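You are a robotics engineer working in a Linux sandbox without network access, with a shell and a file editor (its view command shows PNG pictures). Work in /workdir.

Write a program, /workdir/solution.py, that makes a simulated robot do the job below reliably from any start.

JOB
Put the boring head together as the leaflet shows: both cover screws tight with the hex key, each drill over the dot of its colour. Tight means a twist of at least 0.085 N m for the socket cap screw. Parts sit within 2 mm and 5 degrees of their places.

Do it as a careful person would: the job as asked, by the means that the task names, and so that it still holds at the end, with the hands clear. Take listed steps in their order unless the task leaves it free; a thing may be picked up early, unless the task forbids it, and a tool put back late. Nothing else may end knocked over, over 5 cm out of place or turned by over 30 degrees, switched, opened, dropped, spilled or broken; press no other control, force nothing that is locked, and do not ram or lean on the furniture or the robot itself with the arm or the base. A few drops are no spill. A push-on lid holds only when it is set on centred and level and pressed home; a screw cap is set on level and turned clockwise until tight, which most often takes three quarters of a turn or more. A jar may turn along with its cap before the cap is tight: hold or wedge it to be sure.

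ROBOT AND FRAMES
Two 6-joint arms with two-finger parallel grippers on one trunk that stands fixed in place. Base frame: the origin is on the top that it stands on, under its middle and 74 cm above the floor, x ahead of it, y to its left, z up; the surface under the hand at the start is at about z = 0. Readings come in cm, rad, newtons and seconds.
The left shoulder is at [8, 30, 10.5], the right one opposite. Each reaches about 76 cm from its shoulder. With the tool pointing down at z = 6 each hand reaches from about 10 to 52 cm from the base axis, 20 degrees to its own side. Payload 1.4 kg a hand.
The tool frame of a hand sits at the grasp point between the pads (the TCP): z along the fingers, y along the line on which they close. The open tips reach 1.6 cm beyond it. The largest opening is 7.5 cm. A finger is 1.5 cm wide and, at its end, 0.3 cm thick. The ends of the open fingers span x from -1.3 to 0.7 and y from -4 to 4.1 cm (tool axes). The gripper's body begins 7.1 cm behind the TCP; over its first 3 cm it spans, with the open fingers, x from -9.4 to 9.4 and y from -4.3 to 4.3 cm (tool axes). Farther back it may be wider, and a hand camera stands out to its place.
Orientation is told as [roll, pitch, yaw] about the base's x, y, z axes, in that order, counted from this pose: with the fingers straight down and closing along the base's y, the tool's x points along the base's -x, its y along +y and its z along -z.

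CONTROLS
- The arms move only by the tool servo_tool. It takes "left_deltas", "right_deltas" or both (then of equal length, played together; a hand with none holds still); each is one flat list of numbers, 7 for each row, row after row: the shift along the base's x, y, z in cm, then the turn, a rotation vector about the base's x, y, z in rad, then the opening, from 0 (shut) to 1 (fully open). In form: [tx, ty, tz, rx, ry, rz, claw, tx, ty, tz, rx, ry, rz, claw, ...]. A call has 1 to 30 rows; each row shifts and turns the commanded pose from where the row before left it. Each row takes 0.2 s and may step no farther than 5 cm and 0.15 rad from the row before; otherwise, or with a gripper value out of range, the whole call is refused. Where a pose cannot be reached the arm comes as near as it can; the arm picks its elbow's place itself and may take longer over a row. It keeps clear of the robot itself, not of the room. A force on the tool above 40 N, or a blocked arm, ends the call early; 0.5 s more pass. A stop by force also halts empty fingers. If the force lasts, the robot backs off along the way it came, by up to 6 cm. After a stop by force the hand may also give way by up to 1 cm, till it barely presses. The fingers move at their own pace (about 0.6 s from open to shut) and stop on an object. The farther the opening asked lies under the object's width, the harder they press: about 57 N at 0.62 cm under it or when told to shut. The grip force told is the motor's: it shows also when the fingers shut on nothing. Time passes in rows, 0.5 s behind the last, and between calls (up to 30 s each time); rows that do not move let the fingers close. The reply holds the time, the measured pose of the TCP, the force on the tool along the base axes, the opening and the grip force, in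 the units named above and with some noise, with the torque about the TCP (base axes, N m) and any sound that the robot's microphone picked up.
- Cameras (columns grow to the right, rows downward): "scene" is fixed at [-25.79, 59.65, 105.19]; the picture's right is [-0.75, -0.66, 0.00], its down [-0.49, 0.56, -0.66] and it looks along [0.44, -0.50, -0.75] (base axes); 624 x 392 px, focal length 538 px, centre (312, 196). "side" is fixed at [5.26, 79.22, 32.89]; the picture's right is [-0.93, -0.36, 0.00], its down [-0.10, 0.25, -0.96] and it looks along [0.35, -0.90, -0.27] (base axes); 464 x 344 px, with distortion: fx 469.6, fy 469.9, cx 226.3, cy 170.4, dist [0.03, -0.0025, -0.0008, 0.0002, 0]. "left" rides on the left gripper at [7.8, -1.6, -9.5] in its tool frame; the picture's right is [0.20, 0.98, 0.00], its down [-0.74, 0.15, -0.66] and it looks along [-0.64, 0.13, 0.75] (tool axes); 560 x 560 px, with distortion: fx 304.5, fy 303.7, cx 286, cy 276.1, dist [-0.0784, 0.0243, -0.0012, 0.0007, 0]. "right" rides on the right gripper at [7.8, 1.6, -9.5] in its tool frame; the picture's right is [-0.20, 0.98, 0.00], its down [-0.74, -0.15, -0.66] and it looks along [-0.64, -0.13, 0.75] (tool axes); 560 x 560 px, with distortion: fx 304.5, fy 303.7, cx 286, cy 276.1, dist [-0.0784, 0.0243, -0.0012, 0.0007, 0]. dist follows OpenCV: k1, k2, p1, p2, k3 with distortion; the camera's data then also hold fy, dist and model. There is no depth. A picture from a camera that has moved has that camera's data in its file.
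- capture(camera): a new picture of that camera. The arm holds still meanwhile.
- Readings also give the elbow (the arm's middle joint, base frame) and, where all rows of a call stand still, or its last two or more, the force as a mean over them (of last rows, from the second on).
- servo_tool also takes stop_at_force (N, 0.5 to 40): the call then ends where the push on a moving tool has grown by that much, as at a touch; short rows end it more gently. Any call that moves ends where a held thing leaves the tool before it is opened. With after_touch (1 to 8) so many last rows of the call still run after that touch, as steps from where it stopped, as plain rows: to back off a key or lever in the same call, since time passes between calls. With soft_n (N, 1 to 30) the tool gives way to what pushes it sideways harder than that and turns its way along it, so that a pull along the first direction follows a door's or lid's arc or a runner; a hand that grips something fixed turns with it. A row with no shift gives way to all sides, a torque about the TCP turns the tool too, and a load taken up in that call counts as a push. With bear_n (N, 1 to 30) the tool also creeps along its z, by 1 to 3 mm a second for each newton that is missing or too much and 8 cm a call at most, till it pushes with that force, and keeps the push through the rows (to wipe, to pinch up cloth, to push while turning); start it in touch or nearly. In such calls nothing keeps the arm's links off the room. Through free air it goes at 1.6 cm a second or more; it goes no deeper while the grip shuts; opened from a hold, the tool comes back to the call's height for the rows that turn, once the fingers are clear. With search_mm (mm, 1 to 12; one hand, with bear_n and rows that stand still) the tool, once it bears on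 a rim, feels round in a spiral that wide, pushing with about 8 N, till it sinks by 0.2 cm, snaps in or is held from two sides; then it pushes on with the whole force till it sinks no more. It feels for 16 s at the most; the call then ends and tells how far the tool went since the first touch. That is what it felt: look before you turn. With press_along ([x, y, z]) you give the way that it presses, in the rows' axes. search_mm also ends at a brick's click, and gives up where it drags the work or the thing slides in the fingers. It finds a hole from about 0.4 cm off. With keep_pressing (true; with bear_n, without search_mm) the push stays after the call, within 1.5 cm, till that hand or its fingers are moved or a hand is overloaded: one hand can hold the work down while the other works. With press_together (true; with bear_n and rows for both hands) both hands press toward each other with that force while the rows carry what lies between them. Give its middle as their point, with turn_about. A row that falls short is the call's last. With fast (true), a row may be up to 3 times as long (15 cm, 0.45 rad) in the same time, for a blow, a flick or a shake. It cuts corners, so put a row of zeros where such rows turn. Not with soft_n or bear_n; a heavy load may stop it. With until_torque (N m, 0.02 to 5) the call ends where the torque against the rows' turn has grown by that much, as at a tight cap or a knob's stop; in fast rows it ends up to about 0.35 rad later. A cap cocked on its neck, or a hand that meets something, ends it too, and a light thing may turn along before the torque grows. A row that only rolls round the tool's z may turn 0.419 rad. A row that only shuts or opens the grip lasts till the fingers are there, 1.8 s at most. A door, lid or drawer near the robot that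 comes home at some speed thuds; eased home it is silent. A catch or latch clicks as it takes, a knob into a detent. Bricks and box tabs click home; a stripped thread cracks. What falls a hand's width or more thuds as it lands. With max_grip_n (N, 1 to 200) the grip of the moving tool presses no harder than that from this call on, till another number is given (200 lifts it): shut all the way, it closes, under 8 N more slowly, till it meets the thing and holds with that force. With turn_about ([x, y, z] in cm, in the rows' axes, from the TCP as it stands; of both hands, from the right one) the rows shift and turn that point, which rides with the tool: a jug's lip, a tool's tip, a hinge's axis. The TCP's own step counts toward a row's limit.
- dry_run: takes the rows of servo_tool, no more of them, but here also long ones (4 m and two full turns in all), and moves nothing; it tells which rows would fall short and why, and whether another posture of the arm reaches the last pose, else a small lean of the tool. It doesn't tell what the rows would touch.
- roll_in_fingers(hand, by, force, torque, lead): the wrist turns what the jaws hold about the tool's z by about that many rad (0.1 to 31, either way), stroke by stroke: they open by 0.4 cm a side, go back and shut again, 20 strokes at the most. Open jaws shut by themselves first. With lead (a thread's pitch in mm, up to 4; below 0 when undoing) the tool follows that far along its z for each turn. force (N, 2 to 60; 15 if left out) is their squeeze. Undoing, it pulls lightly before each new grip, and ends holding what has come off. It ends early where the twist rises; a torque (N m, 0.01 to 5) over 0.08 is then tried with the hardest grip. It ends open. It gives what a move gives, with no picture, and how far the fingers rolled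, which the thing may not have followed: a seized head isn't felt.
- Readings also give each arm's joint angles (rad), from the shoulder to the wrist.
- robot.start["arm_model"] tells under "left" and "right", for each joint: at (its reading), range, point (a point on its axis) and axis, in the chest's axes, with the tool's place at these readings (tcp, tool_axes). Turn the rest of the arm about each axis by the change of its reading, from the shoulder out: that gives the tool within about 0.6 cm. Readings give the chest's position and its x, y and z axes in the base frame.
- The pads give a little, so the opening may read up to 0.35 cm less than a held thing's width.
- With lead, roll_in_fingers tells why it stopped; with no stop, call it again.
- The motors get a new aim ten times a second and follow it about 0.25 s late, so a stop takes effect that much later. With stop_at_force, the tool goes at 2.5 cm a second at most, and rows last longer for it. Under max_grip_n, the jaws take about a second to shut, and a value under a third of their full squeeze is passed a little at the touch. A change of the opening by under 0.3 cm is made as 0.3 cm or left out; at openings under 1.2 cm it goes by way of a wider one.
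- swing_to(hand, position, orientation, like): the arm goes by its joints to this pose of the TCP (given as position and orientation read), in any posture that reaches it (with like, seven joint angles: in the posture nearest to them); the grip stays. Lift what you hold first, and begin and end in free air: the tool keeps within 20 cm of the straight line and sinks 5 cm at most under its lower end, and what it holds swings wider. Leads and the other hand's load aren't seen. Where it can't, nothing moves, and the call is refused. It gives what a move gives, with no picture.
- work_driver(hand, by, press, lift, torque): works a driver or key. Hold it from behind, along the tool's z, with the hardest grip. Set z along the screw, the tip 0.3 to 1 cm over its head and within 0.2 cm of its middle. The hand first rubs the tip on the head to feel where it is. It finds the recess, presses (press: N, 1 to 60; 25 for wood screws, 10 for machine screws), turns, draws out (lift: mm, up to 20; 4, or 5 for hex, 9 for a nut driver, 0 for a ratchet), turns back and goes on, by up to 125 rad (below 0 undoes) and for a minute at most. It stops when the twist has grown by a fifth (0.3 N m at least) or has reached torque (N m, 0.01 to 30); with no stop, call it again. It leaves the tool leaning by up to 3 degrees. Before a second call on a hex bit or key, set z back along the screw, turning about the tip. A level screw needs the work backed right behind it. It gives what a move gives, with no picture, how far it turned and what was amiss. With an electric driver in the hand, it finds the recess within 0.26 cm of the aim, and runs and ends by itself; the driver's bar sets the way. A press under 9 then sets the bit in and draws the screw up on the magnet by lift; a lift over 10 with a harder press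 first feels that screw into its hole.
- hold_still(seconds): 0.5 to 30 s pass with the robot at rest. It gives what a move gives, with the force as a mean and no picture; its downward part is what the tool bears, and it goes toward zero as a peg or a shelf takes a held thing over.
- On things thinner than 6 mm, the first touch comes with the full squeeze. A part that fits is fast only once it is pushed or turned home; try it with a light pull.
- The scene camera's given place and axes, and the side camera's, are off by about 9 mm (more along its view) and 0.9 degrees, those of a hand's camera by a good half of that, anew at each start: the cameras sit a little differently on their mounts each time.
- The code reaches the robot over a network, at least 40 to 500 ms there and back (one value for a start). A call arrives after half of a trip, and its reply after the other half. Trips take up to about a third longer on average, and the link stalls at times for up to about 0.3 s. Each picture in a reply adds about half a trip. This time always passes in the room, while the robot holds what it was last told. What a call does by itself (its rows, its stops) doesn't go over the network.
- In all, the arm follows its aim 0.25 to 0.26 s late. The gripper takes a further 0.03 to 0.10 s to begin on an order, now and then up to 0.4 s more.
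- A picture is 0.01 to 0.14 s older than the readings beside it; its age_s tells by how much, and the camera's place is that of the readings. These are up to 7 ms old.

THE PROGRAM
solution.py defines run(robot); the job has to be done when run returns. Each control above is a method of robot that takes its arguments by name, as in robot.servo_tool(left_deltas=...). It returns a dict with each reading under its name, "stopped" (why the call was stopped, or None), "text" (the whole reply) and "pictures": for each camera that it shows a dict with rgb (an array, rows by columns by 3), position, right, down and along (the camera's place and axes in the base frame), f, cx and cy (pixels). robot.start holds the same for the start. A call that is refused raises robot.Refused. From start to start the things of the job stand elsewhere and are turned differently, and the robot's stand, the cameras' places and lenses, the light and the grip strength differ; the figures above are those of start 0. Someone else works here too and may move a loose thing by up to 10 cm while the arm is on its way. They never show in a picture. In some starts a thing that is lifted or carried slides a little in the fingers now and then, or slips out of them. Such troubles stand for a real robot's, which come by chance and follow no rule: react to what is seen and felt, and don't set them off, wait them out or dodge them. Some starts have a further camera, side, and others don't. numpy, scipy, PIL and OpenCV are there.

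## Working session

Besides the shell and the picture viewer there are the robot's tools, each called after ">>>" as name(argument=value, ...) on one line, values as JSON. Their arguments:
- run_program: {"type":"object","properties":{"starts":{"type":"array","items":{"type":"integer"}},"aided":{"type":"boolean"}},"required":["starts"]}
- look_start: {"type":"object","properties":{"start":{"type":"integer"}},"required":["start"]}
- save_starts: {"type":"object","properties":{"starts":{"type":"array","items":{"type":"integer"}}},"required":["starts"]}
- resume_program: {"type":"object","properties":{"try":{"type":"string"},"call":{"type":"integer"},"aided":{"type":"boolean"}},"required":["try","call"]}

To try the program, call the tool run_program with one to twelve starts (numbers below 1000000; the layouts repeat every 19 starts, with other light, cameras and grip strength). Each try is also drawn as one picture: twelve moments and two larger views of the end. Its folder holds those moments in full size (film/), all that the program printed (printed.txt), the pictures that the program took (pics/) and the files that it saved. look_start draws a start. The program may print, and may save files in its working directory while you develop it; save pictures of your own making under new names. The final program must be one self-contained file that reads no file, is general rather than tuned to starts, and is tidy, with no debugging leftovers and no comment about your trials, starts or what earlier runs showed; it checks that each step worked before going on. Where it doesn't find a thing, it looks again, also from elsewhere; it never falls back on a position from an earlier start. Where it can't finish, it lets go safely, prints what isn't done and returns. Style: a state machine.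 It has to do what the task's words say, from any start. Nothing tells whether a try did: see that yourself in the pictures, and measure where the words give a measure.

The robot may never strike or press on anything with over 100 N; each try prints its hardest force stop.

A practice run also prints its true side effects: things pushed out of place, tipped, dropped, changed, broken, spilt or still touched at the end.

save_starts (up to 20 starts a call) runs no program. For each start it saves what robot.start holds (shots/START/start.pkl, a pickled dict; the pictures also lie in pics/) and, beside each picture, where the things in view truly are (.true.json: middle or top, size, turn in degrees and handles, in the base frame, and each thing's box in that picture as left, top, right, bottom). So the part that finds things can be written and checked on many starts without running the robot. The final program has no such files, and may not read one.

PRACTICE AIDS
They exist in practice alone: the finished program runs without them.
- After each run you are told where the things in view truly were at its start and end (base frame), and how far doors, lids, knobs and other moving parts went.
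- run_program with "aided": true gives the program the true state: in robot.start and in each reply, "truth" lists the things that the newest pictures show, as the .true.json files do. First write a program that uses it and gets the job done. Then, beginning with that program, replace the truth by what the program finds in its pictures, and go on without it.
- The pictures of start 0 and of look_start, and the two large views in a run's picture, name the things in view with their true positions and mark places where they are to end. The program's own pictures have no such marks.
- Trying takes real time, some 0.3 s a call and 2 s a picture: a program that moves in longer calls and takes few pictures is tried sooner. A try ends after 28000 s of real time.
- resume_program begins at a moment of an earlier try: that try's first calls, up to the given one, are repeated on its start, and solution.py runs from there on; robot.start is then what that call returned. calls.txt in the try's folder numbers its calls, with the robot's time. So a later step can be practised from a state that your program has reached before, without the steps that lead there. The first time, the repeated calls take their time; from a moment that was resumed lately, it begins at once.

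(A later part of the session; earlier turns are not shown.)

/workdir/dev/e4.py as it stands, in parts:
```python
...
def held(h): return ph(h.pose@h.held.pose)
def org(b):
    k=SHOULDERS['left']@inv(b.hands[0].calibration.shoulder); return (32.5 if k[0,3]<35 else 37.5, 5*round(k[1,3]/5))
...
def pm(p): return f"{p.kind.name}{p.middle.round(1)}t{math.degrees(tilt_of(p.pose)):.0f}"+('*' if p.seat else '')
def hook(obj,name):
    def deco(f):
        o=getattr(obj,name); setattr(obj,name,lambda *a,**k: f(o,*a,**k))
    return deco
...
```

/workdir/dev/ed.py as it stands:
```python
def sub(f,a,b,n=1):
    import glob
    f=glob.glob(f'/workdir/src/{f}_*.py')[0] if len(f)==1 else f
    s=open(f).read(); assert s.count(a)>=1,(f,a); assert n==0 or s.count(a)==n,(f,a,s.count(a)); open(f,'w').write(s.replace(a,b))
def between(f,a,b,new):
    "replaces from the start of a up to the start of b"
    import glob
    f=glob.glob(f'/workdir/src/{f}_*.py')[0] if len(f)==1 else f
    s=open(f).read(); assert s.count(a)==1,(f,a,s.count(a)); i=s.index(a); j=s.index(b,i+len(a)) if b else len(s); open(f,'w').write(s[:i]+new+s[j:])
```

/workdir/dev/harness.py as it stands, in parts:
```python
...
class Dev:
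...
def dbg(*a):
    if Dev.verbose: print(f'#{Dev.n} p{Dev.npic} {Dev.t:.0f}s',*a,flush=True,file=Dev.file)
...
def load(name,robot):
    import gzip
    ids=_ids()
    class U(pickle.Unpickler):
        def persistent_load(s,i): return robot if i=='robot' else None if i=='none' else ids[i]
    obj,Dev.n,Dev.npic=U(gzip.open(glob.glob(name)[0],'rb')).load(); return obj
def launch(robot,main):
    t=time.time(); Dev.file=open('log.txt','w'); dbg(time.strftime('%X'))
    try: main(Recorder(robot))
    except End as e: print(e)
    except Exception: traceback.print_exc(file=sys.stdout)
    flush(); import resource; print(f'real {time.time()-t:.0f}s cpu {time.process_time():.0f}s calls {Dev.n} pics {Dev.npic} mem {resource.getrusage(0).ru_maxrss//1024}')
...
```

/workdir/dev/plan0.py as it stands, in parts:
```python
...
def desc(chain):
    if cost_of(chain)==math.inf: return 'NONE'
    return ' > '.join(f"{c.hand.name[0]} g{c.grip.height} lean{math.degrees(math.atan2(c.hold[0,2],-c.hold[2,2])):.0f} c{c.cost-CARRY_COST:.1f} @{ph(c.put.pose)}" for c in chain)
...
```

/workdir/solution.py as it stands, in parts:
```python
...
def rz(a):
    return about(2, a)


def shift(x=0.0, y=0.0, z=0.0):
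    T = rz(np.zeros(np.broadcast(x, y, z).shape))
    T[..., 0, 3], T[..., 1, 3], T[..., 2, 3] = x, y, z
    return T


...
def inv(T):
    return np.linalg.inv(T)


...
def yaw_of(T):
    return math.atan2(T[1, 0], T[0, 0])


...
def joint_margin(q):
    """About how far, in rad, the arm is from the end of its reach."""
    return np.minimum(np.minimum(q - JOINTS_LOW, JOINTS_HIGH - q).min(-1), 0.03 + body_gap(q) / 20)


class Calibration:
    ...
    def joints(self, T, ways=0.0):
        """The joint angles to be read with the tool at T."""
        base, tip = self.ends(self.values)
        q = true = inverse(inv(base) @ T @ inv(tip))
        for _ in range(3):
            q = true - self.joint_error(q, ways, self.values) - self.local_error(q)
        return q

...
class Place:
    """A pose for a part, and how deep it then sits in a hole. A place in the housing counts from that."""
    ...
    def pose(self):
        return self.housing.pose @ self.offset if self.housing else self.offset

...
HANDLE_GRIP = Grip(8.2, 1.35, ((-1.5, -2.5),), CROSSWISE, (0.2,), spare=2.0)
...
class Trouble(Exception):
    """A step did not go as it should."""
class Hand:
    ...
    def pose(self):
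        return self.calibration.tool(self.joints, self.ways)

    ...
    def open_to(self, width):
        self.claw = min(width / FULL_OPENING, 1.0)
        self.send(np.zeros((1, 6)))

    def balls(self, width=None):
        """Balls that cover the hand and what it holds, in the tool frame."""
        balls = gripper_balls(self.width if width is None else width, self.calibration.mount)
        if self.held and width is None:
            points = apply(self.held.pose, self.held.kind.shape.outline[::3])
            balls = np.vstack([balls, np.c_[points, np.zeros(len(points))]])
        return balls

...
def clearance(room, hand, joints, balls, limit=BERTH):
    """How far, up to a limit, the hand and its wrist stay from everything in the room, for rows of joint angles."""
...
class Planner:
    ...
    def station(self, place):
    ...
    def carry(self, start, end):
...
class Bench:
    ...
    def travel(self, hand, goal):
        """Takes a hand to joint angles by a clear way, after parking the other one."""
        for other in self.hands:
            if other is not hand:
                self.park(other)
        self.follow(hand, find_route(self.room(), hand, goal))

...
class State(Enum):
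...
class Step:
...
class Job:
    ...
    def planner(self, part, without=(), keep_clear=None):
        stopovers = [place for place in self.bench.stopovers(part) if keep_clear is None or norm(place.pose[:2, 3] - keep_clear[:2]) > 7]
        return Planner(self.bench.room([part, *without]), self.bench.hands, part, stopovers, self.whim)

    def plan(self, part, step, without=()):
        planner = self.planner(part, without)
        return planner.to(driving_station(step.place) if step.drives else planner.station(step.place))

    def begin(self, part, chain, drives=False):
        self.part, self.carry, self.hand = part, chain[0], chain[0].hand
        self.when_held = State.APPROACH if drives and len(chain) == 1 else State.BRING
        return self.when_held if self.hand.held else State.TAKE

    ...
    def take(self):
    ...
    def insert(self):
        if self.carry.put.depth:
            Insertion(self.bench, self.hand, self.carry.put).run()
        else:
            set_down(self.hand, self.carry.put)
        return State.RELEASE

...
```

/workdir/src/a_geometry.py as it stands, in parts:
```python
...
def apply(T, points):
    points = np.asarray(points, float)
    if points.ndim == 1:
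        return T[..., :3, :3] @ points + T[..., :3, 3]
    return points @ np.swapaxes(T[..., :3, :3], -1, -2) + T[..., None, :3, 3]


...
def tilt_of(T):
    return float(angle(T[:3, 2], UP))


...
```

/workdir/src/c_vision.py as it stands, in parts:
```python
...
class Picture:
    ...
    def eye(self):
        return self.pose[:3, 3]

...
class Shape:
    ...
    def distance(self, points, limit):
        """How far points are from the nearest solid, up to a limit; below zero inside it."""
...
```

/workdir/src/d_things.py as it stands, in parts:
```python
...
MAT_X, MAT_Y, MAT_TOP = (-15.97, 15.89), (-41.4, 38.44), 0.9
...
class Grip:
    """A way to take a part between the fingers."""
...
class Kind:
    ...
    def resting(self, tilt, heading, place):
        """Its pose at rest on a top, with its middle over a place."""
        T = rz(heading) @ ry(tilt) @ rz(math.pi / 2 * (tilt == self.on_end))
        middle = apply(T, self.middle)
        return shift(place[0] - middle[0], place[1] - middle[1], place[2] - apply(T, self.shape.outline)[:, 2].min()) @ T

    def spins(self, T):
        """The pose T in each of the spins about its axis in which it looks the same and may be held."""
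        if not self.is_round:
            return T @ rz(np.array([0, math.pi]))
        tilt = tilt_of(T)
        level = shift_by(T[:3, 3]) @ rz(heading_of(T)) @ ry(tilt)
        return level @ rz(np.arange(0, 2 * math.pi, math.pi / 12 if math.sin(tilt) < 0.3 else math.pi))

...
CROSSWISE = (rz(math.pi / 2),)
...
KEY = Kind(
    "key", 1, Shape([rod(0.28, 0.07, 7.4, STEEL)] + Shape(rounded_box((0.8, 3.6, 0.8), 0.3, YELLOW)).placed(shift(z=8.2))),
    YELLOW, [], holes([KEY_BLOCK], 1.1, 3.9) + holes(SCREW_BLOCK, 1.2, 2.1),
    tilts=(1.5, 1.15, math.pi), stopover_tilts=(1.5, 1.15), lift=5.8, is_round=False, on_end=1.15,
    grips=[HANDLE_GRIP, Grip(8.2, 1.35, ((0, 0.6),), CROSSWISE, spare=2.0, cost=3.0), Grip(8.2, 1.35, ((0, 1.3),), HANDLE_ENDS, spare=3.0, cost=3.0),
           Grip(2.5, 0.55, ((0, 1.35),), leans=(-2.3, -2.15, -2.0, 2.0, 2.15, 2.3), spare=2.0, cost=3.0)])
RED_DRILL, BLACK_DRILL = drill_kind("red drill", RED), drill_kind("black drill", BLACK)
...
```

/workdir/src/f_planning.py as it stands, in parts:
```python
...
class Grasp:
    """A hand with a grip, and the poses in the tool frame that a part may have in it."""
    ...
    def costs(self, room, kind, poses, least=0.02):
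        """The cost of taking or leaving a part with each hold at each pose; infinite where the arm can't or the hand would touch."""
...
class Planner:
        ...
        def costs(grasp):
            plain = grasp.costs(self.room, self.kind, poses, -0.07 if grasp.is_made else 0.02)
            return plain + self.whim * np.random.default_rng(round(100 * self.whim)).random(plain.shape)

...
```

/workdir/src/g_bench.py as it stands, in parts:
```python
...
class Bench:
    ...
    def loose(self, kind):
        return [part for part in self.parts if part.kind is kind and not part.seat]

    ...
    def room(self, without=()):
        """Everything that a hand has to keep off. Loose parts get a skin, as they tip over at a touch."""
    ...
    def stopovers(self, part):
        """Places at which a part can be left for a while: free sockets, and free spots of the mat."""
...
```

```bash
cd /workdir/dev; cat > /tmp/a.py <<'E'
from e4 import *
j=load('/workdir/runs/033_start82/s/'+sorted(os.listdir('/workdir/runs/033_start82/s'),key=lambda s:int(s[:-4]))[-1],None)
b=j.bench; key=b.loose(KEY)[0]
rnd=np.random.default_rng(1)
L=np.radians([110,115,120,127,135,142,150]); L=tuple(np.r_[-L[::-1],L])
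for h in (2.0,3.0,4.0):
 for turns,name in (((np.eye(4),),'y'),(CROSSWISE,'x')):
  g=Grip(h,0.55,((0,1.4),),turns,leans=L,spare=2.0,cost=3.0); rnd=np.random.default_rng(1); take=np.zeros(len(L)); 
  for k in range(12):
    while True:
        key.pose=KEY.resting(math.pi,rnd.uniform(0,6.3),(rnd.uniform(-14,-4),rnd.uniform(-22,18),MAT_TOP))
        if b.room([key]).distance(apply(key.pose,KEY.shape.skin)+(0,0,0.1),1).min()>0.02: break
    take+=np.any([np.isfinite(Grasp(hd,g,g.holds).costs(b.room([key]),KEY,KEY.spins(key.pose))).any(1) for hd in b.hands],0)
  print(h,name,'take',take)
  for tilt in (1.5,1.15):
    put=np.zeros(len(L))
    for s in b.stopovers(key):
        if abs(tilt_of(s.pose)-tilt)<0.01: put+=np.any([np.isfinite(Grasp(hd,g,g.holds).costs(b.room([key]),KEY,KEY.spins(s.pose))).any(1) for hd in b.hands],0)
    print('    put',tilt,put)
E
PYTHONPATH=$PYTHONPATH:. python /tmp/a.py
```

```text
2.0 y take [12. 12. 12. 12. 12. 12. 11.  0.  1.  7. 10. 12. 12. 11.]
    put 1.5 [ 0.  0.  0.  0.  0.  0. 23.  0.  0.  0.  0.  0.  0.  0.]
    put 1.15 [0. 0. 0. 0. 0. 0. 0. 0. 0. 0. 0. 0. 0. 0.]
2.0 x take [12. 12. 11. 11. 11. 11. 10.  0.  2.  4.  6.  7.  5.  3.]
    put 1.5 [0. 0. 0. 0. 0. 0. 0. 0. 0. 0. 0. 0. 0. 0.]
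    put 1.15 [ 0.  0.  0.  0.  0.  0.  0. 20. 20.  7.  0.  0.  0.  0.]
3.0 y take [12. 12. 12. 12. 12. 12. 10.  0.  0.  3.  7. 12. 12. 11.]
    put 1.5 [ 0.  0.  0.  0. 10. 13. 23. 31. 30.  0.  0.  0.  0.  0.]
    put 1.15 [0. 0. 0. 0. 0. 0. 0. 0. 0. 0. 0. 0. 0. 0.]
3.0 x take [12. 12. 11. 11. 11. 10.  9.  0.  0.  3.  4.  7.  6.  3.]
    put 1.5 [0. 0. 0. 0. 0. 0. 0. 0. 0. 0. 0. 0. 0. 0.]
    put 1.15 [ 0.  0.  0.  0.  0.  0.  0. 22. 22. 12.  0.  0.  0.  0.]
4.0 y take [12. 12. 12. 12. 12. 11.  0.  0.  0.  0.  7. 12. 12. 11.]
    put 1.5 [ 0.  0.  0.  0.  8. 13. 23. 35. 31. 30.  0.  0.  0.  0.]
    put 1.15 [0. 0. 0. 0. 0. 0. 0. 0. 0. 0. 0. 0. 0. 0.]
4.0 x take [12. 11. 11. 11. 11. 10.  0.  0.  0.  0.  4.  7.  6.  4.]
    put 1.5 [0. 0. 0. 0. 0. 0. 0. 0. 0. 0. 0. 0. 0. 0.]
    put 1.15 [ 0.  0.  0.  0.  0.  0.  0. 24. 22. 17.  0.  0.  0.  0.]
```

```bash
cd /workdir/dev; cat > /tmp/e.py <<'E'
from ed import *
sub('d','''Grip(2.5, 0.55, ((0, 1.35),), leans=(-2.3, -2.15, -2.0, 2.0, 2.15, 2.3), spare=2.0, cost=3.0)''','''Grip(3.4, 0.55, ((0, 1.35),), leans=(-2.1, -2.0, -1.92), spare=2.0, cost=3.0)''')
E
PYTHONPATH=$PYTHONPATH:. python /tmp/e.py;  cat > /tmp/a.py <<'E'
from e4 import *
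j=load('/workdir/runs/033_start82/s/'+sorted(os.listdir('/workdir/runs/033_start82/s'),key=lambda s:int(s[:-4]))[-1],None)
b=j.bench; key=b.loose(KEY)[0]; print(pm(key),b.midway)
rnd=np.random.default_rng(1)
for tilt in (math.pi,):
  for k in range(9):
    while True:
        key.pose=KEY.resting(tilt,rnd.uniform(0,6.3),(rnd.uniform(-14,-4),rnd.uniform(-22,18),MAT_TOP))
        if b.room([key]).distance(apply(key.pose,KEY.shape.skin)+(0,0,0.1),1).min()>0.02: break
    t=time.time(); ch=j.plan(key,Step(KEY,j.key_home)); print(pm(key),f'yaw{math.degrees(yaw_of(key.pose)):.0f}',desc(ch),f'{time.time()-t:.1f}s')
E
PYTHONPATH=$PYTHONPATH:. python /tmp/a.py
cat >> e4.py <<'E'
def keytruth():
    t=Dev.truth or []
    if isinstance(t,dict): t=t.get('things',t)
    return [(x.get('centre'),x.get('yaw'),x.get('tilt'),x.get('size')) for x in t if 'key' in x.get('name','') and 'block' not in x.get('name','')]
def keydrops(robot,most=3):
    "only the key: it is taken out and let fall, again and again"
    rnd=np.random.default_rng(int(robot.start['pictures']['scene']['rgb'].sum())); n=[0]
    @hook(Job,'open_steps')
    def _(o,j): return [s for s in o(j) if s.place is j.key_home]
    @hook(Job,'inspect')
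    def _(o,j):
        b=j.bench; dbg('HOME',n[0],keytruth())
        if n[0]>=most or not b.loose(KEY) or j.given_up: return State.FINISH
        key=b.loose(KEY)[0]; pl=j.planner(key); pl.grasps=[g for g in pl.grasps if g.grip is HANDLE_GRIP]
        c=pl.carry(pl.start,pl.station(Place(key.pose,2.8)))
        if c.cost==math.inf: return State.FINISH
        j.begin(key,[c]); j.take(); h=j.hand; n[0]+=1; j.step=None
        for k in range(200):
            T=shift(rnd.uniform(-13,3),rnd.uniform(-24,b.midway+8),rnd.uniform(3,11))@rz(rnd.uniform(0,6.3))@inv(h.held.pose)
            q=h.calibration.joints(T)
            if joint_margin(q)>0.1 and clearance(b.room(),h,q[None],h.balls())[0]>1: break
        b.travel(h,q); dbg('CHAOS',held(h)); h.open_to(h.width+2); h.open_to(0); raise Trouble('chaos')
    @hook(Bench,'take_stock')
    def _(o,b,p,*a):
        o(b,p,*a)
        for k in b.loose(KEY):
            if k.seen_from<25 and keytruth(): dbg('   key',pm(k),f'hz{k.pose[2,1]:.2f}',np.array(keytruth()[0][0])-(*org(b),0),keytruth()[0][1:3])
E
cat > ../old/stub_key.py <<'E'
import sys; sys.path.insert(0,'/workdir/dev')
from e4 import *
def run(robot):
    Dev.limit=1000; keydrops(robot); launch(robot, lambda r: Job(r).run())
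E
cp ../old/stub_key.py ../solution.py
```

```text
key[ 10.5 -27.    5.6]t0 -4.21190063459729
key[ -4.5 -16.2   5.4]t180 yaw5 r g3.4 lean115 c6.4 @[-12.97 -24.89 1.17] t85.9 h90 > r g8.2 lean-15 c6.3 @[-12.97 -12.29 1.13] t65.9 h-90 > r g8.2 lean30 c5.1 @[10.50 -27.00 1.10] t0.0 h0 6.9s
key[-6.5 -0.5  5.4]t180 yaw-170 r g3.4 lean115 c6.5 @[-12.97 -24.89 1.17] t85.9 h90 > r g8.2 lean-15 c6.3 @[-12.97 -12.29 1.13] t65.9 h-90 > r g8.2 lean30 c5.1 @[10.50 -27.00 1.10] t0.0 h0 7.1s
key[-12.7  -5.9   5.4]t180 yaw-16 l g3.4 lean110 c6.6 @[-9.80 16.77 1.17] t85.9 h-135 > r g8.2 lean-82 c6.5 @[-12.97 -12.29 1.13] t65.9 h-90 > r g8.2 lean30 c5.1 @[10.50 -27.00 1.10] t0.0 h0 7.0s
key[-6.8 -0.4  5.4]t180 yaw167 l g3.4 lean110 c6.5 @[-9.80 16.77 1.17] t85.9 h-135 > r g8.2 lean-82 c6.5 @[-12.97 -12.29 1.13] t65.9 h-90 > r g8.2 lean30 c5.1 @[10.50 -27.00 1.10] t0.0 h0 7.1s
key[-12.4  16.8   5.4]t180 yaw-80 r g3.4 lean120 c7.0 @[-17.46 -20.40 1.17] t85.9 h0 > r g8.2 lean-22 c6.1 @[-12.97 -12.29 1.13] t65.9 h-90 > r g8.2 lean30 c5.1 @[10.50 -27.00 1.10] t0.0 h0 6.8s
key[-12.8   2.9   5.4]t180 yaw6 l g3.4 lean110 c6.9 @[-9.80 16.77 1.17] t85.9 h-135 > r g8.2 lean-82 c6.5 @[-12.97 -12.29 1.13] t65.9 h-90 > r g8.2 lean30 c5.1 @[10.50 -27.00 1.10] t0.0 h0 6.8s
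key[-7.9 14.7  5.4]t180 yaw100 r g3.4 lean115 c6.7 @[-12.97 -24.89 1.17] t85.9 h90 > r g8.2 lean-15 c6.3 @[-12.97 -12.29 1.13] t65.9 h-90 > r g8.2 lean30 c5.1 @[10.50 -27.00 1.10] t0.0 h0 7.1s
key[-7.6 12.1  5.4]t180 yaw-157 l g3.4 lean110 c6.8 @[-9.80 16.77 1.17] t85.9 h-135 > r g8.2 lean-82 c6.5 @[-12.97 -12.29 1.13] t65.9 h-90 > r g8.2 lean30 c5.1 @[10.50 -27.00 1.10] t0.0 h0 7.0s
key[-11.4  11.6   5.4]t180 yaw34 r g3.4 lean115 c6.8 @[-12.97 -24.89 1.17] t85.9 h90 > r g8.2 lean-15 c6.3 @[-12.97 -12.29 1.13] t65.9 h-90 > r g8.2 lean30 c5.1 @[10.50 -27.00 1.10] t0.0 h0 6.9s
```

>>> run_program(starts=[82,83,84,85,86,87,88,89,92], aided=true)

```text
start 82: the program ran to its end; ended at 810 s after 382 calls; force stops 0; side effects: none; picture: runs/036_start82/film.png
truly, at the start (base frame, cm): geared spindle middle [49.0, 24.7, 3.5], turned -5.0 degrees; red dowel drill middle [39.5, -18.0, 4.1], turned -90.0 degrees; geared spindle middle [46.0, 36.0, 3.5], turned -159.0 degrees; black dowel drill middle [39.5, -22.4, 4.1], turned -90.0 degrees; geared spindle middle [49.1, 30.7, 3.5], turned 161.0 degrees; red dowel drill middle [34.5, -26.8, 4.1], turned -90.0 degrees; geared spindle middle [43.0, 43.4, 3.5], turned 9.0 degrees; black dowel drill middle [34.5, -18.0, 4.1], turned -90.0 degrees; geared spindle middle [31.9, 42.7, 3.5], turned -39.0 degrees; red dowel drill middle [39.5, -26.8, 4.1], turned -90.0 degrees; geared spindle middle [24.3, 18.8, 3.5], turned -117.0 degrees; black dowel drill middle [34.5, -22.4, 4.1], turned -90.0 degrees; gear cover plate middle [48.3, 5.0, 2.2], turned -89.0 degrees; brass index pin middle [29.3, -25.4, 3.4], turned 166.0 degrees; socket cap screw middle [36.3, -15.1, 1.3], turned -163.0 degrees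; socket cap screw middle [30.2, -6.6, 1.3], turned -178.0 degrees
truly, at the end (base frame, cm): geared spindle middle [49.0, 24.7, 3.5], turned -5.0 degrees; red dowel drill middle [39.5, -18.0, 4.1], turned -90.0 degrees; geared spindle middle [46.0, 36.0, 3.5], turned -159.0 degrees; black dowel drill middle [39.5, -22.4, 4.1], turned -90.0 degrees; geared spindle middle [49.1, 30.7, 3.5], turned 161.0 degrees; red dowel drill middle [34.5, -26.8, 4.1], turned -90.0 degrees; geared spindle middle [43.0, 43.4, 3.5], turned 9.0 degrees; black dowel drill middle [34.5, -18.0, 4.1], turned -90.0 degrees; geared spindle middle [31.9, 42.7, 3.5], turned -39.0 degrees; red dowel drill middle [39.5, -26.8, 4.1], turned -90.0 degrees; geared spindle middle [24.3, 18.8, 3.5], turned -117.0 degrees; black dowel drill middle [34.5, -22.4, 4.1], turned -90.0 degrees; gear cover plate middle [48.3, 5.0, 2.2], turned -89.0 degrees; brass index pin middle [29.3, -25.4, 3.4], turned 166.0 degrees; socket cap screw middle [36.3, -15.1, 1.3], turned -163.0 degrees; socket cap screw middle [30.2, -6.6, 1.3], turned -178.0 degrees
Setback: the key slipped out of the right hand.
Setback: there is no room for the fingers at the key.
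Setback: the key is not as it was.
Setback: there is no room for the fingers at the key.
Setback: the fingers closed to 0.00 cm on the key.
Setback: there is no room for the fingers at the key.
Setback: the fingers closed to 1.69 cm on the key.
Setback: there is no room for the fingers at the key.
Setback: the fingers closed to 1.72 cm on the key.
Setback: the fingers closed to 1.69 cm on the key.
Setback: there is no way to grip the key.
Setback: there is no room for the fingers at the key.
Setback: the fingers closed to 1.67 cm on the key.
Setback: there is no room for the fingers at the key.
Setback: there is no room for the fingers at the key.
Setback: the fingers closed to 1.67 cm on the key.
Setback: the fingers closed to 1.69 cm on the key.
Setback: there is no room for the fingers at the key.
Setback: the fingers closed to 1.69 cm on the key.
Setback: there is no room for the fingers at the key.
Setback: the fingers closed to 1.69 cm on the key.
Setback: the fingers closed to 1.67 cm on the key.
Setback: the key is not as it was.
Setback: the key is not as it was.
Setback: the key is not as it was.
Setback: the fingers closed to 1.72 cm on the key.
Setback: there is no room for the fingers at the key.
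Setback: the fingers closed to 1.69 cm on the key.
Setback: the fingers closed to 1.69 cm on the key.
Not done: put the key back into its block.
real 1516s cpu 338s calls 382 pics 106 mem 560

start 83: the program ran to its end; ended at 1001 s after 455 calls; force stops 0; side effects: none; picture: runs/036_start83/film.png
truly, at the start (base frame, cm): geared spindle middle [45.0, 14.3, 3.5], turned 54.0 degrees; red dowel drill middle [34.5, -28.0, 4.1], turned -90.0 degrees; geared spindle middle [46.0, 23.8, 3.5], turned -110.0 degrees; black dowel drill middle [34.5, -32.4, 4.1], turned -90.0 degrees; geared spindle middle [40.1, 23.1, 3.5], turned 15.0 degrees; red dowel drill middle [29.5, -36.8, 4.1], turned -90.0 degrees; geared spindle middle [17.6, 5.9, 3.5], turned 55.0 degrees; black dowel drill middle [29.5, -28.0, 4.1], turned -90.0 degrees; geared spindle middle [40.6, 32.5, 3.5], turned -174.0 degrees; red dowel drill middle [34.5, -36.8, 4.1], turned -90.0 degrees; geared spindle middle [17.7, -3.4, 3.5], turned -88.0 degrees; black dowel drill middle [29.5, -32.4, 4.1], turned -90.0 degrees; gear cover plate middle [43.3, -5.0, 2.2], turned -89.0 degrees; brass index pin middle [37.8, -34.7, 3.4], turned 130.0 degrees; socket cap screw middle [23.8, -31.9, 1.3], turned -127.0 degrees; socket cap screw middle [42.5, -26.4, 1.3], turned -51.0 degrees
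truly, at the end (base frame, cm): geared spindle middle [45.0, 14.3, 3.5], turned 54.0 degrees; red dowel drill middle [34.5, -28.0, 4.1], turned -90.0 degrees; geared spindle middle [46.0, 23.8, 3.5], turned -110.0 degrees; black dowel drill middle [34.5, -32.4, 4.1], turned -90.0 degrees; geared spindle middle [40.1, 23.1, 3.5], turned 15.0 degrees; red dowel drill middle [29.5, -36.8, 4.1], turned -90.0 degrees; geared spindle middle [17.6, 5.9, 3.5], turned 55.0 degrees; black dowel drill middle [29.5, -28.0, 4.1], turned -90.0 degrees; geared spindle middle [40.6, 32.5, 3.5], turned -174.0 degrees; red dowel drill middle [34.5, -36.8, 4.1], turned -90.0 degrees; geared spindle middle [17.7, -3.4, 3.5], turned -87.0 degrees; black dowel drill middle [29.5, -32.4, 4.1], turned -90.0 degrees; gear cover plate middle [43.3, -5.0, 2.2], turned -89.0 degrees; brass index pin middle [37.8, -34.7, 3.4], turned 130.0 degrees; socket cap screw middle [23.8, -31.9, 1.3], turned -127.0 degrees; socket cap screw middle [42.5, -26.4, 1.3], turned -51.0 degrees
Setback: the key slipped out of the right hand.
Setback: the fingers closed to 1.68 cm on the key.
Setback: the fingers closed to 1.71 cm on the key.
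Setback: the fingers closed to 1.73 cm on the key.
Setback: the fingers closed to 1.70 cm on the key.
Setback: the fingers closed to 1.70 cm on the key.
Setback: the fingers closed to 1.71 cm on the key.
Setback: the fingers closed to 1.70 cm on the key.
Setback: the fingers closed to 1.71 cm on the key.
Setback: the fingers closed to 1.70 cm on the key.
Setback: the fingers closed to 1.71 cm on the key.
Setback: the key is not as it was.
Setback: the fingers closed to 1.71 cm on the key.
Setback: the key is not as it was.
Setback: the fingers closed to 1.71 cm on the key.
Setback: the fingers closed to 1.71 cm on the key.
time limit
real 1701s cpu 318s calls 455 pics 126 mem 533

start 84: the program ran to its end; ended at 578 s after 435 calls; force stops 1, the hardest at 58 N; side effects: none; picture: runs/036_start84/film.png
truly, at the start (base frame, cm): geared spindle middle [39.5, 36.0, 3.7], turned -90.0 degrees; red dowel drill middle [39.5, -18.0, 4.1], turned -90.0 degrees; geared spindle middle [45.2, 31.2, 3.5], turned -63.0 degrees; black dowel drill middle [39.5, -22.4, 4.1], turned -90.0 degrees; geared spindle middle [46.4, 36.9, 3.5], turned 20.0 degrees; red dowel drill middle [34.5, -26.8, 4.1], turned -90.0 degrees; geared spindle middle [28.0, 29.5, 3.5], turned -150.0 degrees; black dowel drill middle [34.5, -18.0, 4.1], turned -90.0 degrees; geared spindle middle [29.1, 20.4, 3.5], turned -54.0 degrees; red dowel drill middle [39.5, -26.8, 4.1], turned -90.0 degrees; geared spindle middle [40.2, 42.6, 3.5], turned 171.0 degrees; black dowel drill middle [34.5, -22.4, 4.1], turned -90.0 degrees; gear cover plate middle [48.3, 5.0, 2.2], turned -89.0 degrees; brass index pin middle [29.4, 15.1, 3.4], turned -174.0 degrees; socket cap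 screw middle [23.5, 23.5, 1.3], turned -171.0 degrees; socket cap screw middle [30.0, 8.8, 1.3], turned -148.0 degrees
truly, at the end (base frame, cm): geared spindle middle [39.5, 36.0, 3.7], turned -90.0 degrees; red dowel drill middle [24.5, -13.3, 3.8], turned 11.0 degrees; geared spindle middle [45.2, 31.2, 3.5], turned -63.0 degrees; black dowel drill middle [39.5, -22.4, 4.1], turned -90.0 degrees; geared spindle middle [46.4, 36.9, 3.5], turned 20.0 degrees; red dowel drill middle [34.5, -26.8, 4.1], turned -90.0 degrees; geared spindle middle [28.0, 29.5, 3.5], turned -149.0 degrees; black dowel drill middle [34.5, -18.0, 4.1], turned -90.0 degrees; geared spindle middle [29.1, 20.4, 3.5], turned -54.0 degrees; red dowel drill middle [39.5, -26.8, 4.1], turned -90.0 degrees; geared spindle middle [40.2, 42.6, 3.5], turned 171.0 degrees; black dowel drill middle [34.5, -22.4, 4.1], turned -90.0 degrees; gear cover plate middle [48.3, 5.0, 2.2], turned -89.0 degrees; brass index pin middle [29.4, 15.1, 3.4], turned -174.0 degrees; socket cap screw middle [23.5, 23.5, 1.3], turned -171.0 degrees; socket cap screw middle [30.0, 8.8, 1.3], turned -148.0 degrees
Setback: the key slipped out of the right hand.
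Setback: the key is not as it was.
Setback: there is no way to grip the key.
Setback: there is no way to grip the key.
Setback: there is no way to grip the key.
Setback: there is no way to grip the key.
Setback: there is no way to grip the key.
Setback: there is no way to grip the key.
Setback: there is no way to grip the key.
Setback: there is no way to grip the key.
Setback: there is no way to grip the key.
Setback: there is no way to grip the key.
Setback: there is no way to grip the key.
Setback: there is no way to grip the key.
Setback: there is no way to grip the key.
Setback: there is no way to grip the key.
Setback: there is no way to grip the key.
Setback: there is no way to grip the key.
Setback: there is no way to grip the key.
Setback: there is no way to grip the key.
Setback: the key has slid in the fingers.
Setback: there is no way to grip the key.
Setback: there is no way to grip the key.
Setback: there is no way to grip the key.
Setback: there is no way to grip the key.
Setback: the fingers don't get down to the key.
Setback: the fingers closed to 1.72 cm on the key.
Setback: the right hand was stopped.
Setback: there is no room for the fingers at the key.
Not done: put the key back into its block.
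real 1072s cpu 118s calls 435 pics 79 mem 539

start 85: the program ran to its end; ended at 1001 s after 518 calls; force stops 0; side effects: none; picture: runs/036_start85/film.png
truly, at the start (base frame, cm): geared spindle middle [44.8, 42.7, 3.5], turned -25.0 degrees; red dowel drill middle [39.5, -13.0, 4.1], turned -90.0 degrees; geared spindle middle [46.9, 34.4, 3.5], turned 137.0 degrees; black dowel drill middle [39.5, -17.4, 4.1], turned -90.0 degrees; geared spindle middle [49.7, 26.7, 3.5], turned 127.0 degrees; red dowel drill middle [34.5, -21.8, 4.1], turned -90.0 degrees; geared spindle middle [32.9, 41.0, 3.7], turned -90.0 degrees; black dowel drill middle [34.5, -13.0, 4.1], turned -90.0 degrees; geared spindle middle [23.8, 34.9, 3.5], turned 134.0 degrees; red dowel drill middle [39.5, -21.8, 4.1], turned -90.0 degrees; geared spindle middle [23.8, 17.8, 3.5], turned 103.0 degrees; black dowel drill middle [34.5, -17.4, 4.1], turned -90.0 degrees; gear cover plate middle [48.3, 10.0, 2.2], turned -89.0 degrees; brass index pin middle [23.9, -20.4, 3.4], turned -129.0 degrees; socket cap screw middle [28.0, 24.4, 1.3], turned -74.0 degrees; socket cap screw middle [30.5, 8.4, 1.3], turned 32.0 degrees
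truly, at the end (base frame, cm): geared spindle middle [44.8, 42.7, 3.5], turned -25.0 degrees; red dowel drill middle [39.5, -13.0, 4.1], turned -90.0 degrees; geared spindle middle [46.9, 34.4, 3.5], turned 137.0 degrees; black dowel drill middle [39.5, -17.4, 4.1], turned -90.0 degrees; geared spindle middle [49.7, 26.7, 3.5], turned 127.0 degrees; red dowel drill middle [34.5, -21.8, 4.1], turned -90.0 degrees; geared spindle middle [32.9, 41.0, 3.7], turned -90.0 degrees; black dowel drill middle [34.5, -13.0, 4.1], turned -90.0 degrees; geared spindle middle [23.8, 34.9, 3.5], turned 134.0 degrees; red dowel drill middle [39.5, -21.8, 4.1], turned -90.0 degrees; geared spindle middle [23.8, 17.8, 3.5], turned 103.0 degrees; black dowel drill middle [34.5, -17.4, 4.1], turned -90.0 degrees; gear cover plate middle [48.3, 10.0, 2.2], turned -89.0 degrees; brass index pin middle [23.9, -20.4, 3.4], turned -129.0 degrees; socket cap screw middle [28.0, 24.4, 1.3], turned -74.0 degrees; socket cap screw middle [30.5, 8.4, 1.3], turned 32.0 degrees
Setback: chaos.
Setback: the key is not as it should be in the right hand.
Setback: the key is not as it should be in the right hand.
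Setback: the key is not as it should be in the right hand.
Setback: the fingers closed to 1.71 cm on the key.
Setback: the key is not as it was.
Setback: the fingers closed to 1.71 cm on the key.
Setback: the key is not as it was.
Setback: the fingers closed to 1.71 cm on the key.
Setback: the key is not as it was.
Setback: the fingers closed to 0.00 cm on the key.
Setback: the fingers closed to 1.71 cm on the key.
Setback: the fingers closed to 1.71 cm on the key.
Setback: the key is not as it was.
Setback: the fingers closed to 1.71 cm on the key.
Setback: the fingers closed to 1.68 cm on the key.
Setback: the fingers closed to 1.71 cm on the key.
Setback: the key is not as it was.
Setback: the key is not as it was.
Setback: there is no room for the fingers at the key.
Setback: the key is not as it was.
Setback: the fingers closed to 1.68 cm on the key.
Setback: the key is not as it was.
Setback: the fingers closed to 1.71 cm on the key.
Setback: the fingers closed to 1.71 cm on the key.
Setback: the fingers closed to 1.71 cm on the key.
Setback: the fingers closed to 1.71 cm on the key.
Setback: the fingers closed to 1.71 cm on the key.
Setback: the fingers closed to 1.68 cm on the key.
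time limit
real 1834s cpu 425s calls 518 pics 142 mem 558

start 86: the program ran to its end; ended at 903 s after 418 calls; force stops 0; side effects: none; picture: runs/036_start86/film.png
truly, at the start (base frame, cm): geared spindle middle [40.2, 32.4, 3.5], turned -174.0 degrees; red dowel drill middle [34.5, -13.0, 4.1], turned -90.0 degrees; geared spindle middle [46.7, 36.3, 3.5], turned -34.0 degrees; black dowel drill middle [34.5, -17.4, 4.1], turned -90.0 degrees; geared spindle middle [39.9, 41.2, 3.5], turned 179.0 degrees; red dowel drill middle [29.5, -21.8, 4.1], turned -90.0 degrees; geared spindle middle [21.3, 19.5, 3.5], turned 72.0 degrees; black dowel drill middle [29.5, -13.0, 4.1], turned -90.0 degrees; geared spindle middle [18.2, 5.0, 3.5], turned 99.0 degrees; red dowel drill middle [34.5, -21.8, 4.1], turned -90.0 degrees; geared spindle middle [34.9, 47.2, 3.5], turned -117.0 degrees; black dowel drill middle [29.5, -17.4, 4.1], turned -90.0 degrees; gear cover plate middle [43.3, 10.0, 2.2], turned -89.0 degrees; brass index pin middle [19.1, 30.4, 3.4], turned -75.0 degrees; socket cap screw middle [25.8, 43.8, 1.3], turned 114.0 degrees; socket cap screw middle [25.9, -2.7, 1.3], turned -131.0 degrees
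truly, at the end (base frame, cm): geared spindle middle [40.2, 32.4, 3.5], turned -174.0 degrees; red dowel drill middle [34.5, -13.0, 4.1], turned -90.0 degrees; geared spindle middle [46.7, 36.3, 3.5], turned -34.0 degrees; black dowel drill middle [34.5, -17.4, 4.1], turned -90.0 degrees; geared spindle middle [39.9, 41.2, 3.5], turned 179.0 degrees; red dowel drill middle [29.5, -21.8, 4.1], turned -90.0 degrees; geared spindle middle [21.3, 19.5, 3.5], turned 72.0 degrees; black dowel drill middle [29.5, -13.0, 4.1], turned -91.0 degrees; geared spindle middle [18.2, 5.0, 3.5], turned 99.0 degrees; red dowel drill middle [34.5, -21.8, 4.1], turned -90.0 degrees; geared spindle middle [34.9, 47.2, 3.5], turned -117.0 degrees; black dowel drill middle [29.5, -17.4, 4.1], turned -90.0 degrees; gear cover plate middle [43.3, 10.0, 2.2], turned -89.0 degrees; brass index pin middle [19.1, 30.4, 3.4], turned -75.0 degrees; socket cap screw middle [25.8, 43.8, 1.3], turned 114.0 degrees; socket cap screw middle [25.9, -2.7, 1.3], turned -131.0 degrees
Setback: the key slipped out of the right hand.
Setback: the fingers closed to 1.83 cm on the key.
Setback: the right hand finds no clear way.
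Setback: the fingers closed to 1.80 cm on the key.
Setback: there is no room for the fingers at the key.
Setback: there is no room for the fingers at the key.
Setback: the fingers closed to 1.83 cm on the key.
Setback: the fingers closed to 1.71 cm on the key.
Setback: there is no room for the fingers at the key.
Setback: the fingers closed to 1.86 cm on the key.
Setback: the fingers closed to 1.71 cm on the key.
Setback: the fingers closed to 1.83 cm on the key.
Setback: there is no room for the fingers at the key.
Setback: the fingers closed to 1.71 cm on the key.
Setback: there is no room for the fingers at the key.
Setback: the fingers closed to 1.77 cm on the key.
Setback: the fingers closed to 1.71 cm on the key.
Setback: there is no room for the fingers at the key.
Setback: the key is not as it was.
Setback: the fingers closed to 1.71 cm on the key.
Setback: there is no room for the fingers at the key.
Setback: the key is not as it was.
Setback: there is no room for the fingers at the key.
Setback: the key is not as it was.
Setback: the key is not as it was.
Setback: the fingers closed to 1.71 cm on the key.
Setback: there is no room for the fingers at the key.
Setback: the fingers closed to 1.71 cm on the key.
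Setback: there is no room for the fingers at the key.
Not done: clear the right hand, as the right hand finds no clear way.
Not done: put the key back into its block.
real 1628s cpu 352s calls 418 pics 106 mem 542

start 87: the program ran to its end; ended at 1006 s after 582 calls; force stops 0; side effects: none; picture: runs/036_start87/film.png
truly, at the start (base frame, cm): geared spindle middle [39.5, 36.0, 3.7], turned -90.0 degrees; red dowel drill middle [39.5, -18.0, 4.1], turned -90.0 degrees; geared spindle middle [48.4, 27.1, 3.5], turned -85.0 degrees; black dowel drill middle [39.5, -22.4, 4.1], turned -90.0 degrees; geared spindle middle [46.7, 32.5, 3.5], turned -165.0 degrees; red dowel drill middle [34.5, -26.8, 4.1], turned -90.0 degrees; geared spindle middle [23.9, 15.1, 3.5], turned 118.0 degrees; black dowel drill middle [34.5, -18.0, 4.1], turned -90.0 degrees; geared spindle middle [22.1, 22.0, 3.5], turned -178.0 degrees; red dowel drill middle [39.5, -26.8, 4.1], turned -90.0 degrees; geared spindle middle [30.1, 13.9, 3.5], turned 97.0 degrees; black dowel drill middle [34.5, -22.4, 4.1], turned -90.0 degrees; gear cover plate middle [48.3, 5.0, 2.2], turned -89.0 degrees; brass index pin middle [26.1, 24.2, 3.4], turned 95.0 degrees; socket cap screw middle [23.2, 31.3, 1.3], turned 155.0 degrees; yellow t-handle hex key middle [48.0, -22.0, 5.6], turned -90.0 degrees
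truly, at the end (base frame, cm): geared spindle middle [39.5, 36.0, 3.7], turned -90.0 degrees; red dowel drill middle [39.5, -18.0, 4.1], turned -90.0 degrees; geared spindle middle [48.4, 27.1, 3.5], turned -85.0 degrees; black dowel drill middle [39.5, -22.4, 4.1], turned -90.0 degrees; geared spindle middle [46.7, 32.5, 3.5], turned -165.0 degrees; red dowel drill middle [34.5, -26.8, 4.1], turned -90.0 degrees; geared spindle middle [23.9, 15.1, 3.5], turned 118.0 degrees; black dowel drill middle [34.5, -18.0, 4.1], turned -90.0 degrees; geared spindle middle [22.1, 22.0, 3.5], turned -178.0 degrees; red dowel drill middle [39.5, -26.8, 4.1], turned -90.0 degrees; geared spindle middle [30.1, 13.9, 3.5], turned 97.0 degrees; black dowel drill middle [34.5, -22.4, 4.1], turned -90.0 degrees; gear cover plate middle [48.3, 5.0, 2.2], turned -89.0 degrees; brass index pin middle [26.1, 24.2, 3.4], turned 95.0 degrees; socket cap screw middle [23.2, 31.3, 1.3], turned 155.0 degrees; socket cap screw middle [31.0, -6.0, 1.3], turned -141.0 degrees
Setback: the key slipped out of the right hand.
Setback: the key is not as it was.
Setback: the fingers closed to 1.73 cm on the key.
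Setback: the key does not go in.
Setback: the key slipped out of the right hand.
Setback: the fingers closed to 1.69 cm on the key.
Setback: the fingers closed to 1.69 cm on the key.
Setback: the fingers closed to 1.69 cm on the key.
Setback: there is no room for the fingers at the key.
Setback: the fingers closed to 1.73 cm on the key.
Setback: the fingers closed to 1.76 cm on the key.
Setback: the fingers closed to 1.69 cm on the key.
Setback: the key is not as it was.
Setback: there is no room for the fingers at the key.
Setback: the fingers closed to 0.00 cm on the key.
Setback: there is no room for the fingers at the key.
Setback: there is no room for the fingers at the key.
Setback: the fingers closed to 1.69 cm on the key.
Setback: the key is not as it was.
Setback: there is no room for the fingers at the key.
Setback: the fingers closed to 1.73 cm on the key.
Setback: the fingers closed to 1.69 cm on the key.
Setback: the key is not as it was.
Setback: the fingers closed to 1.69 cm on the key.
time limit
real 1927s cpu 373s calls 582 pics 132 mem 541

start 88: the program ran to its end; ended at 813 s after 344 calls; force stops 0; side effects: none; picture: runs/036_start88/film.png
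truly, at the start (base frame, cm): geared spindle middle [49.2, 34.7, 3.5], turned 76.0 degrees; red dowel drill middle [39.5, -18.0, 4.1], turned -90.0 degrees; geared spindle middle [49.3, 23.9, 3.5], turned 173.0 degrees; black dowel drill middle [39.5, -22.4, 4.1], turned -90.0 degrees; geared spindle middle [39.5, 23.6, 3.7], turned -90.0 degrees; red dowel drill middle [34.5, -26.8, 4.1], turned -90.0 degrees; geared spindle middle [25.8, 31.3, 3.5], turned 40.0 degrees; black dowel drill middle [34.5, -18.0, 4.1], turned -90.0 degrees; geared spindle middle [23.8, 19.7, 3.5], turned -98.0 degrees; red dowel drill middle [39.5, -26.8, 4.1], turned -90.0 degrees; geared spindle middle [22.5, 7.4, 3.5], turned -11.0 degrees; black dowel drill middle [34.5, -22.4, 4.1], turned -90.0 degrees; gear cover plate middle [48.3, 5.0, 2.2], turned -89.0 degrees; brass index pin middle [44.2, -19.2, 3.4], turned -141.0 degrees; socket cap screw middle [31.2, 16.6, 1.3], turned 160.0 degrees; socket cap screw middle [28.2, 16.1, 1.3], turned -107.0 degrees
truly, at the end (base frame, cm): geared spindle middle [49.2, 34.7, 3.5], turned 76.0 degrees; red dowel drill middle [39.5, -18.0, 4.1], turned -90.0 degrees; geared spindle middle [49.3, 23.9, 3.5], turned 173.0 degrees; black dowel drill middle [39.5, -22.4, 4.1], turned -90.0 degrees; geared spindle middle [39.5, 23.6, 3.7], turned -90.0 degrees; red dowel drill middle [34.5, -26.8, 4.1], turned -90.0 degrees; geared spindle middle [25.8, 31.3, 3.5], turned 40.0 degrees; black dowel drill middle [34.5, -18.0, 4.1], turned -90.0 degrees; geared spindle middle [23.8, 19.7, 3.5], turned -99.0 degrees; red dowel drill middle [39.5, -26.8, 4.1], turned -90.0 degrees; geared spindle middle [22.5, 7.4, 3.5], turned -11.0 degrees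; black dowel drill middle [34.5, -22.4, 4.1], turned -90.0 degrees; gear cover plate middle [48.3, 5.0, 2.2], turned -89.0 degrees; brass index pin middle [44.2, -19.2, 3.4], turned -141.0 degrees; socket cap screw middle [31.2, 16.6, 1.3], turned 160.0 degrees; socket cap screw middle [28.1, 16.1, 1.3], turned -107.0 degrees
Setback: the key slipped out of the right hand.
Setback: there is no room for the fingers at the key.
Setback: there is no room for the fingers at the key.
Setback: there is no room for the fingers at the key.
Setback: the fingers closed to 1.64 cm on the key.
Setback: there is no room for the fingers at the key.
Setback: there is no room for the fingers at the key.
Setback: the fingers closed to 0.00 cm on the key.
Setback: the key is not as it was.
Setback: there is no room for the fingers at the key.
Setback: the fingers don't get down to the key.
Setback: the fingers closed to 1.68 cm on the key.
Setback: the fingers closed to 1.68 cm on the key.
Setback: the key is not as it was.
Setback: the key is not as it was.
Setback: the key is not as it was.
Setback: there is no room for the fingers at the key.
Setback: there is no room for the fingers at the key.
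Setback: there is no room for the fingers at the key.
Setback: there is no room for the fingers at the key.
Setback: the fingers closed to 1.70 cm on the key.
Setback: the fingers closed to 1.72 cm on the key.
Setback: there is no room for the fingers at the key.
Setback: there is no room for the fingers at the key.
Setback: the key is not as it was.
Setback: there is no room for the fingers at the key.
Setback: the fingers don't get down to the key.
Setback: there is no room for the fingers at the key.
Setback: the fingers closed to 1.64 cm on the key.
Not done: put the key back into its block.
real 1451s cpu 326s calls 344 pics 96 mem 528

start 89: the program ran to its end; ended at 573 s after 345 calls; force stops 0; side effects: none; picture: runs/036_start89/film.png
truly, at the start (base frame, cm): geared spindle middle [40.9, 40.4, 3.5], turned 28.0 degrees; red dowel drill middle [34.5, -13.0, 4.1], turned -90.0 degrees; geared spindle middle [40.4, 28.8, 3.5], turned -147.0 degrees; black dowel drill middle [34.5, -17.4, 4.1], turned -90.0 degrees; geared spindle middle [34.5, 28.6, 3.7], turned -90.0 degrees; red dowel drill middle [29.5, -21.8, 4.1], turned -90.0 degrees; geared spindle middle [20.2, 37.0, 3.5], turned 117.0 degrees; black dowel drill middle [29.5, -13.0, 4.1], turned -90.0 degrees; geared spindle middle [22.0, 26.6, 3.5], turned -168.0 degrees; red dowel drill middle [34.5, -21.8, 4.1], turned -90.0 degrees; geared spindle middle [37.2, 53.5, 1.3], turned 22.0 degrees; black dowel drill middle [29.5, -17.4, 4.1], turned -90.0 degrees; gear cover plate middle [43.3, 10.0, 2.2], turned -89.0 degrees; brass index pin middle [46.5, -14.4, 3.4], turned 127.0 degrees; socket cap screw middle [19.5, 19.0, 1.3], turned -82.0 degrees; socket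 cap screw middle [44.4, -10.5, 1.3], turned -37.0 degrees
truly, at the end (base frame, cm): geared spindle middle [40.9, 40.4, 3.5], turned 28.0 degrees; red dowel drill middle [34.5, -13.0, 4.1], turned -90.0 degrees; geared spindle middle [40.4, 28.8, 3.5], turned -147.0 degrees; black dowel drill middle [34.5, -17.4, 4.1], turned -90.0 degrees; geared spindle middle [34.5, 28.6, 3.7], turned -90.0 degrees; red dowel drill middle [29.5, -21.8, 4.1], turned -90.0 degrees; geared spindle middle [20.2, 37.0, 3.5], turned 117.0 degrees; black dowel drill middle [29.5, -13.0, 4.1], turned -90.0 degrees; geared spindle middle [22.0, 26.6, 3.5], turned -168.0 degrees; red dowel drill middle [34.5, -21.8, 4.1], turned -90.0 degrees; geared spindle middle [37.2, 53.5, 1.3], turned 22.0 degrees; black dowel drill middle [29.5, -17.4, 4.1], turned -90.0 degrees; gear cover plate middle [43.3, 10.0, 2.2], turned -89.0 degrees; brass index pin middle [46.5, -14.4, 3.4], turned 127.0 degrees; socket cap screw middle [19.5, 19.0, 1.3], turned -82.0 degrees; socket cap screw middle [44.4, -10.5, 1.3], turned -37.0 degrees
Setback: the key slipped out of the right hand.
Not done: put the key back into its block.
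real 1011s cpu 105s calls 345 pics 105 mem 548

start 92: the program ran to its end; ended at 127 s after 74 calls; force stops 0; side effects: none; picture: runs/036_start92/film.png
truly, at the start (base frame, cm): geared spindle middle [44.1, 24.9, 3.5], turned 92.0 degrees; red dowel drill middle [39.5, -28.0, 4.1], turned -90.0 degrees; geared spindle middle [51.5, 21.1, 3.5], turned 99.0 degrees; black dowel drill middle [39.5, -32.4, 4.1], turned -90.0 degrees; geared spindle middle [43.1, 13.2, 3.5], turned 145.0 degrees; red dowel drill middle [34.5, -36.8, 4.1], turned -90.0 degrees; geared spindle middle [24.5, 7.5, 3.5], turned 129.0 degrees; black dowel drill middle [34.5, -28.0, 4.1], turned -90.0 degrees; geared spindle middle [24.3, 17.5, 3.5], turned 97.0 degrees; red dowel drill middle [39.5, -36.8, 4.1], turned -90.0 degrees; geared spindle middle [35.9, 33.1, 3.5], turned 74.0 degrees; black dowel drill middle [34.5, -32.4, 4.1], turned -90.0 degrees; gear cover plate middle [48.3, -5.0, 2.2], turned -89.0 degrees; brass index pin middle [42.4, -36.2, 3.4], turned 25.0 degrees; socket cap screw middle [24.3, -2.7, 1.3], turned 128.0 degrees; socket cap screw middle [30.4, -26.4, 1.3], turned -124.0 degrees
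truly, at the end (base frame, cm): geared spindle middle [44.1, 24.9, 3.5], turned 92.0 degrees; red dowel drill middle [39.5, -28.0, 4.1], turned -90.0 degrees; geared spindle middle [51.5, 21.1, 3.5], turned 99.0 degrees; black dowel drill middle [39.5, -32.4, 4.1], turned -90.0 degrees; geared spindle middle [43.1, 13.2, 3.5], turned 145.0 degrees; red dowel drill middle [34.5, -36.8, 4.1], turned -90.0 degrees; geared spindle middle [24.5, 7.5, 3.5], turned 129.0 degrees; black dowel drill middle [34.5, -28.0, 4.1], turned -90.0 degrees; geared spindle middle [24.3, 17.5, 3.5], turned 97.0 degrees; red dowel drill middle [39.5, -36.8, 4.1], turned -90.0 degrees; geared spindle middle [35.9, 33.1, 3.5], turned 74.0 degrees; black dowel drill middle [34.5, -32.4, 4.1], turned -90.0 degrees; gear cover plate middle [48.3, -5.0, 2.2], turned -89.0 degrees; brass index pin middle [42.4, -36.2, 3.4], turned 25.0 degrees; socket cap screw middle [24.3, -2.7, 1.3], turned 128.0 degrees; socket cap screw middle [30.4, -26.4, 1.3], turned -124.0 degrees
The boring head is put together.
real 190s cpu 17s calls 74 pics 20 mem 340
```

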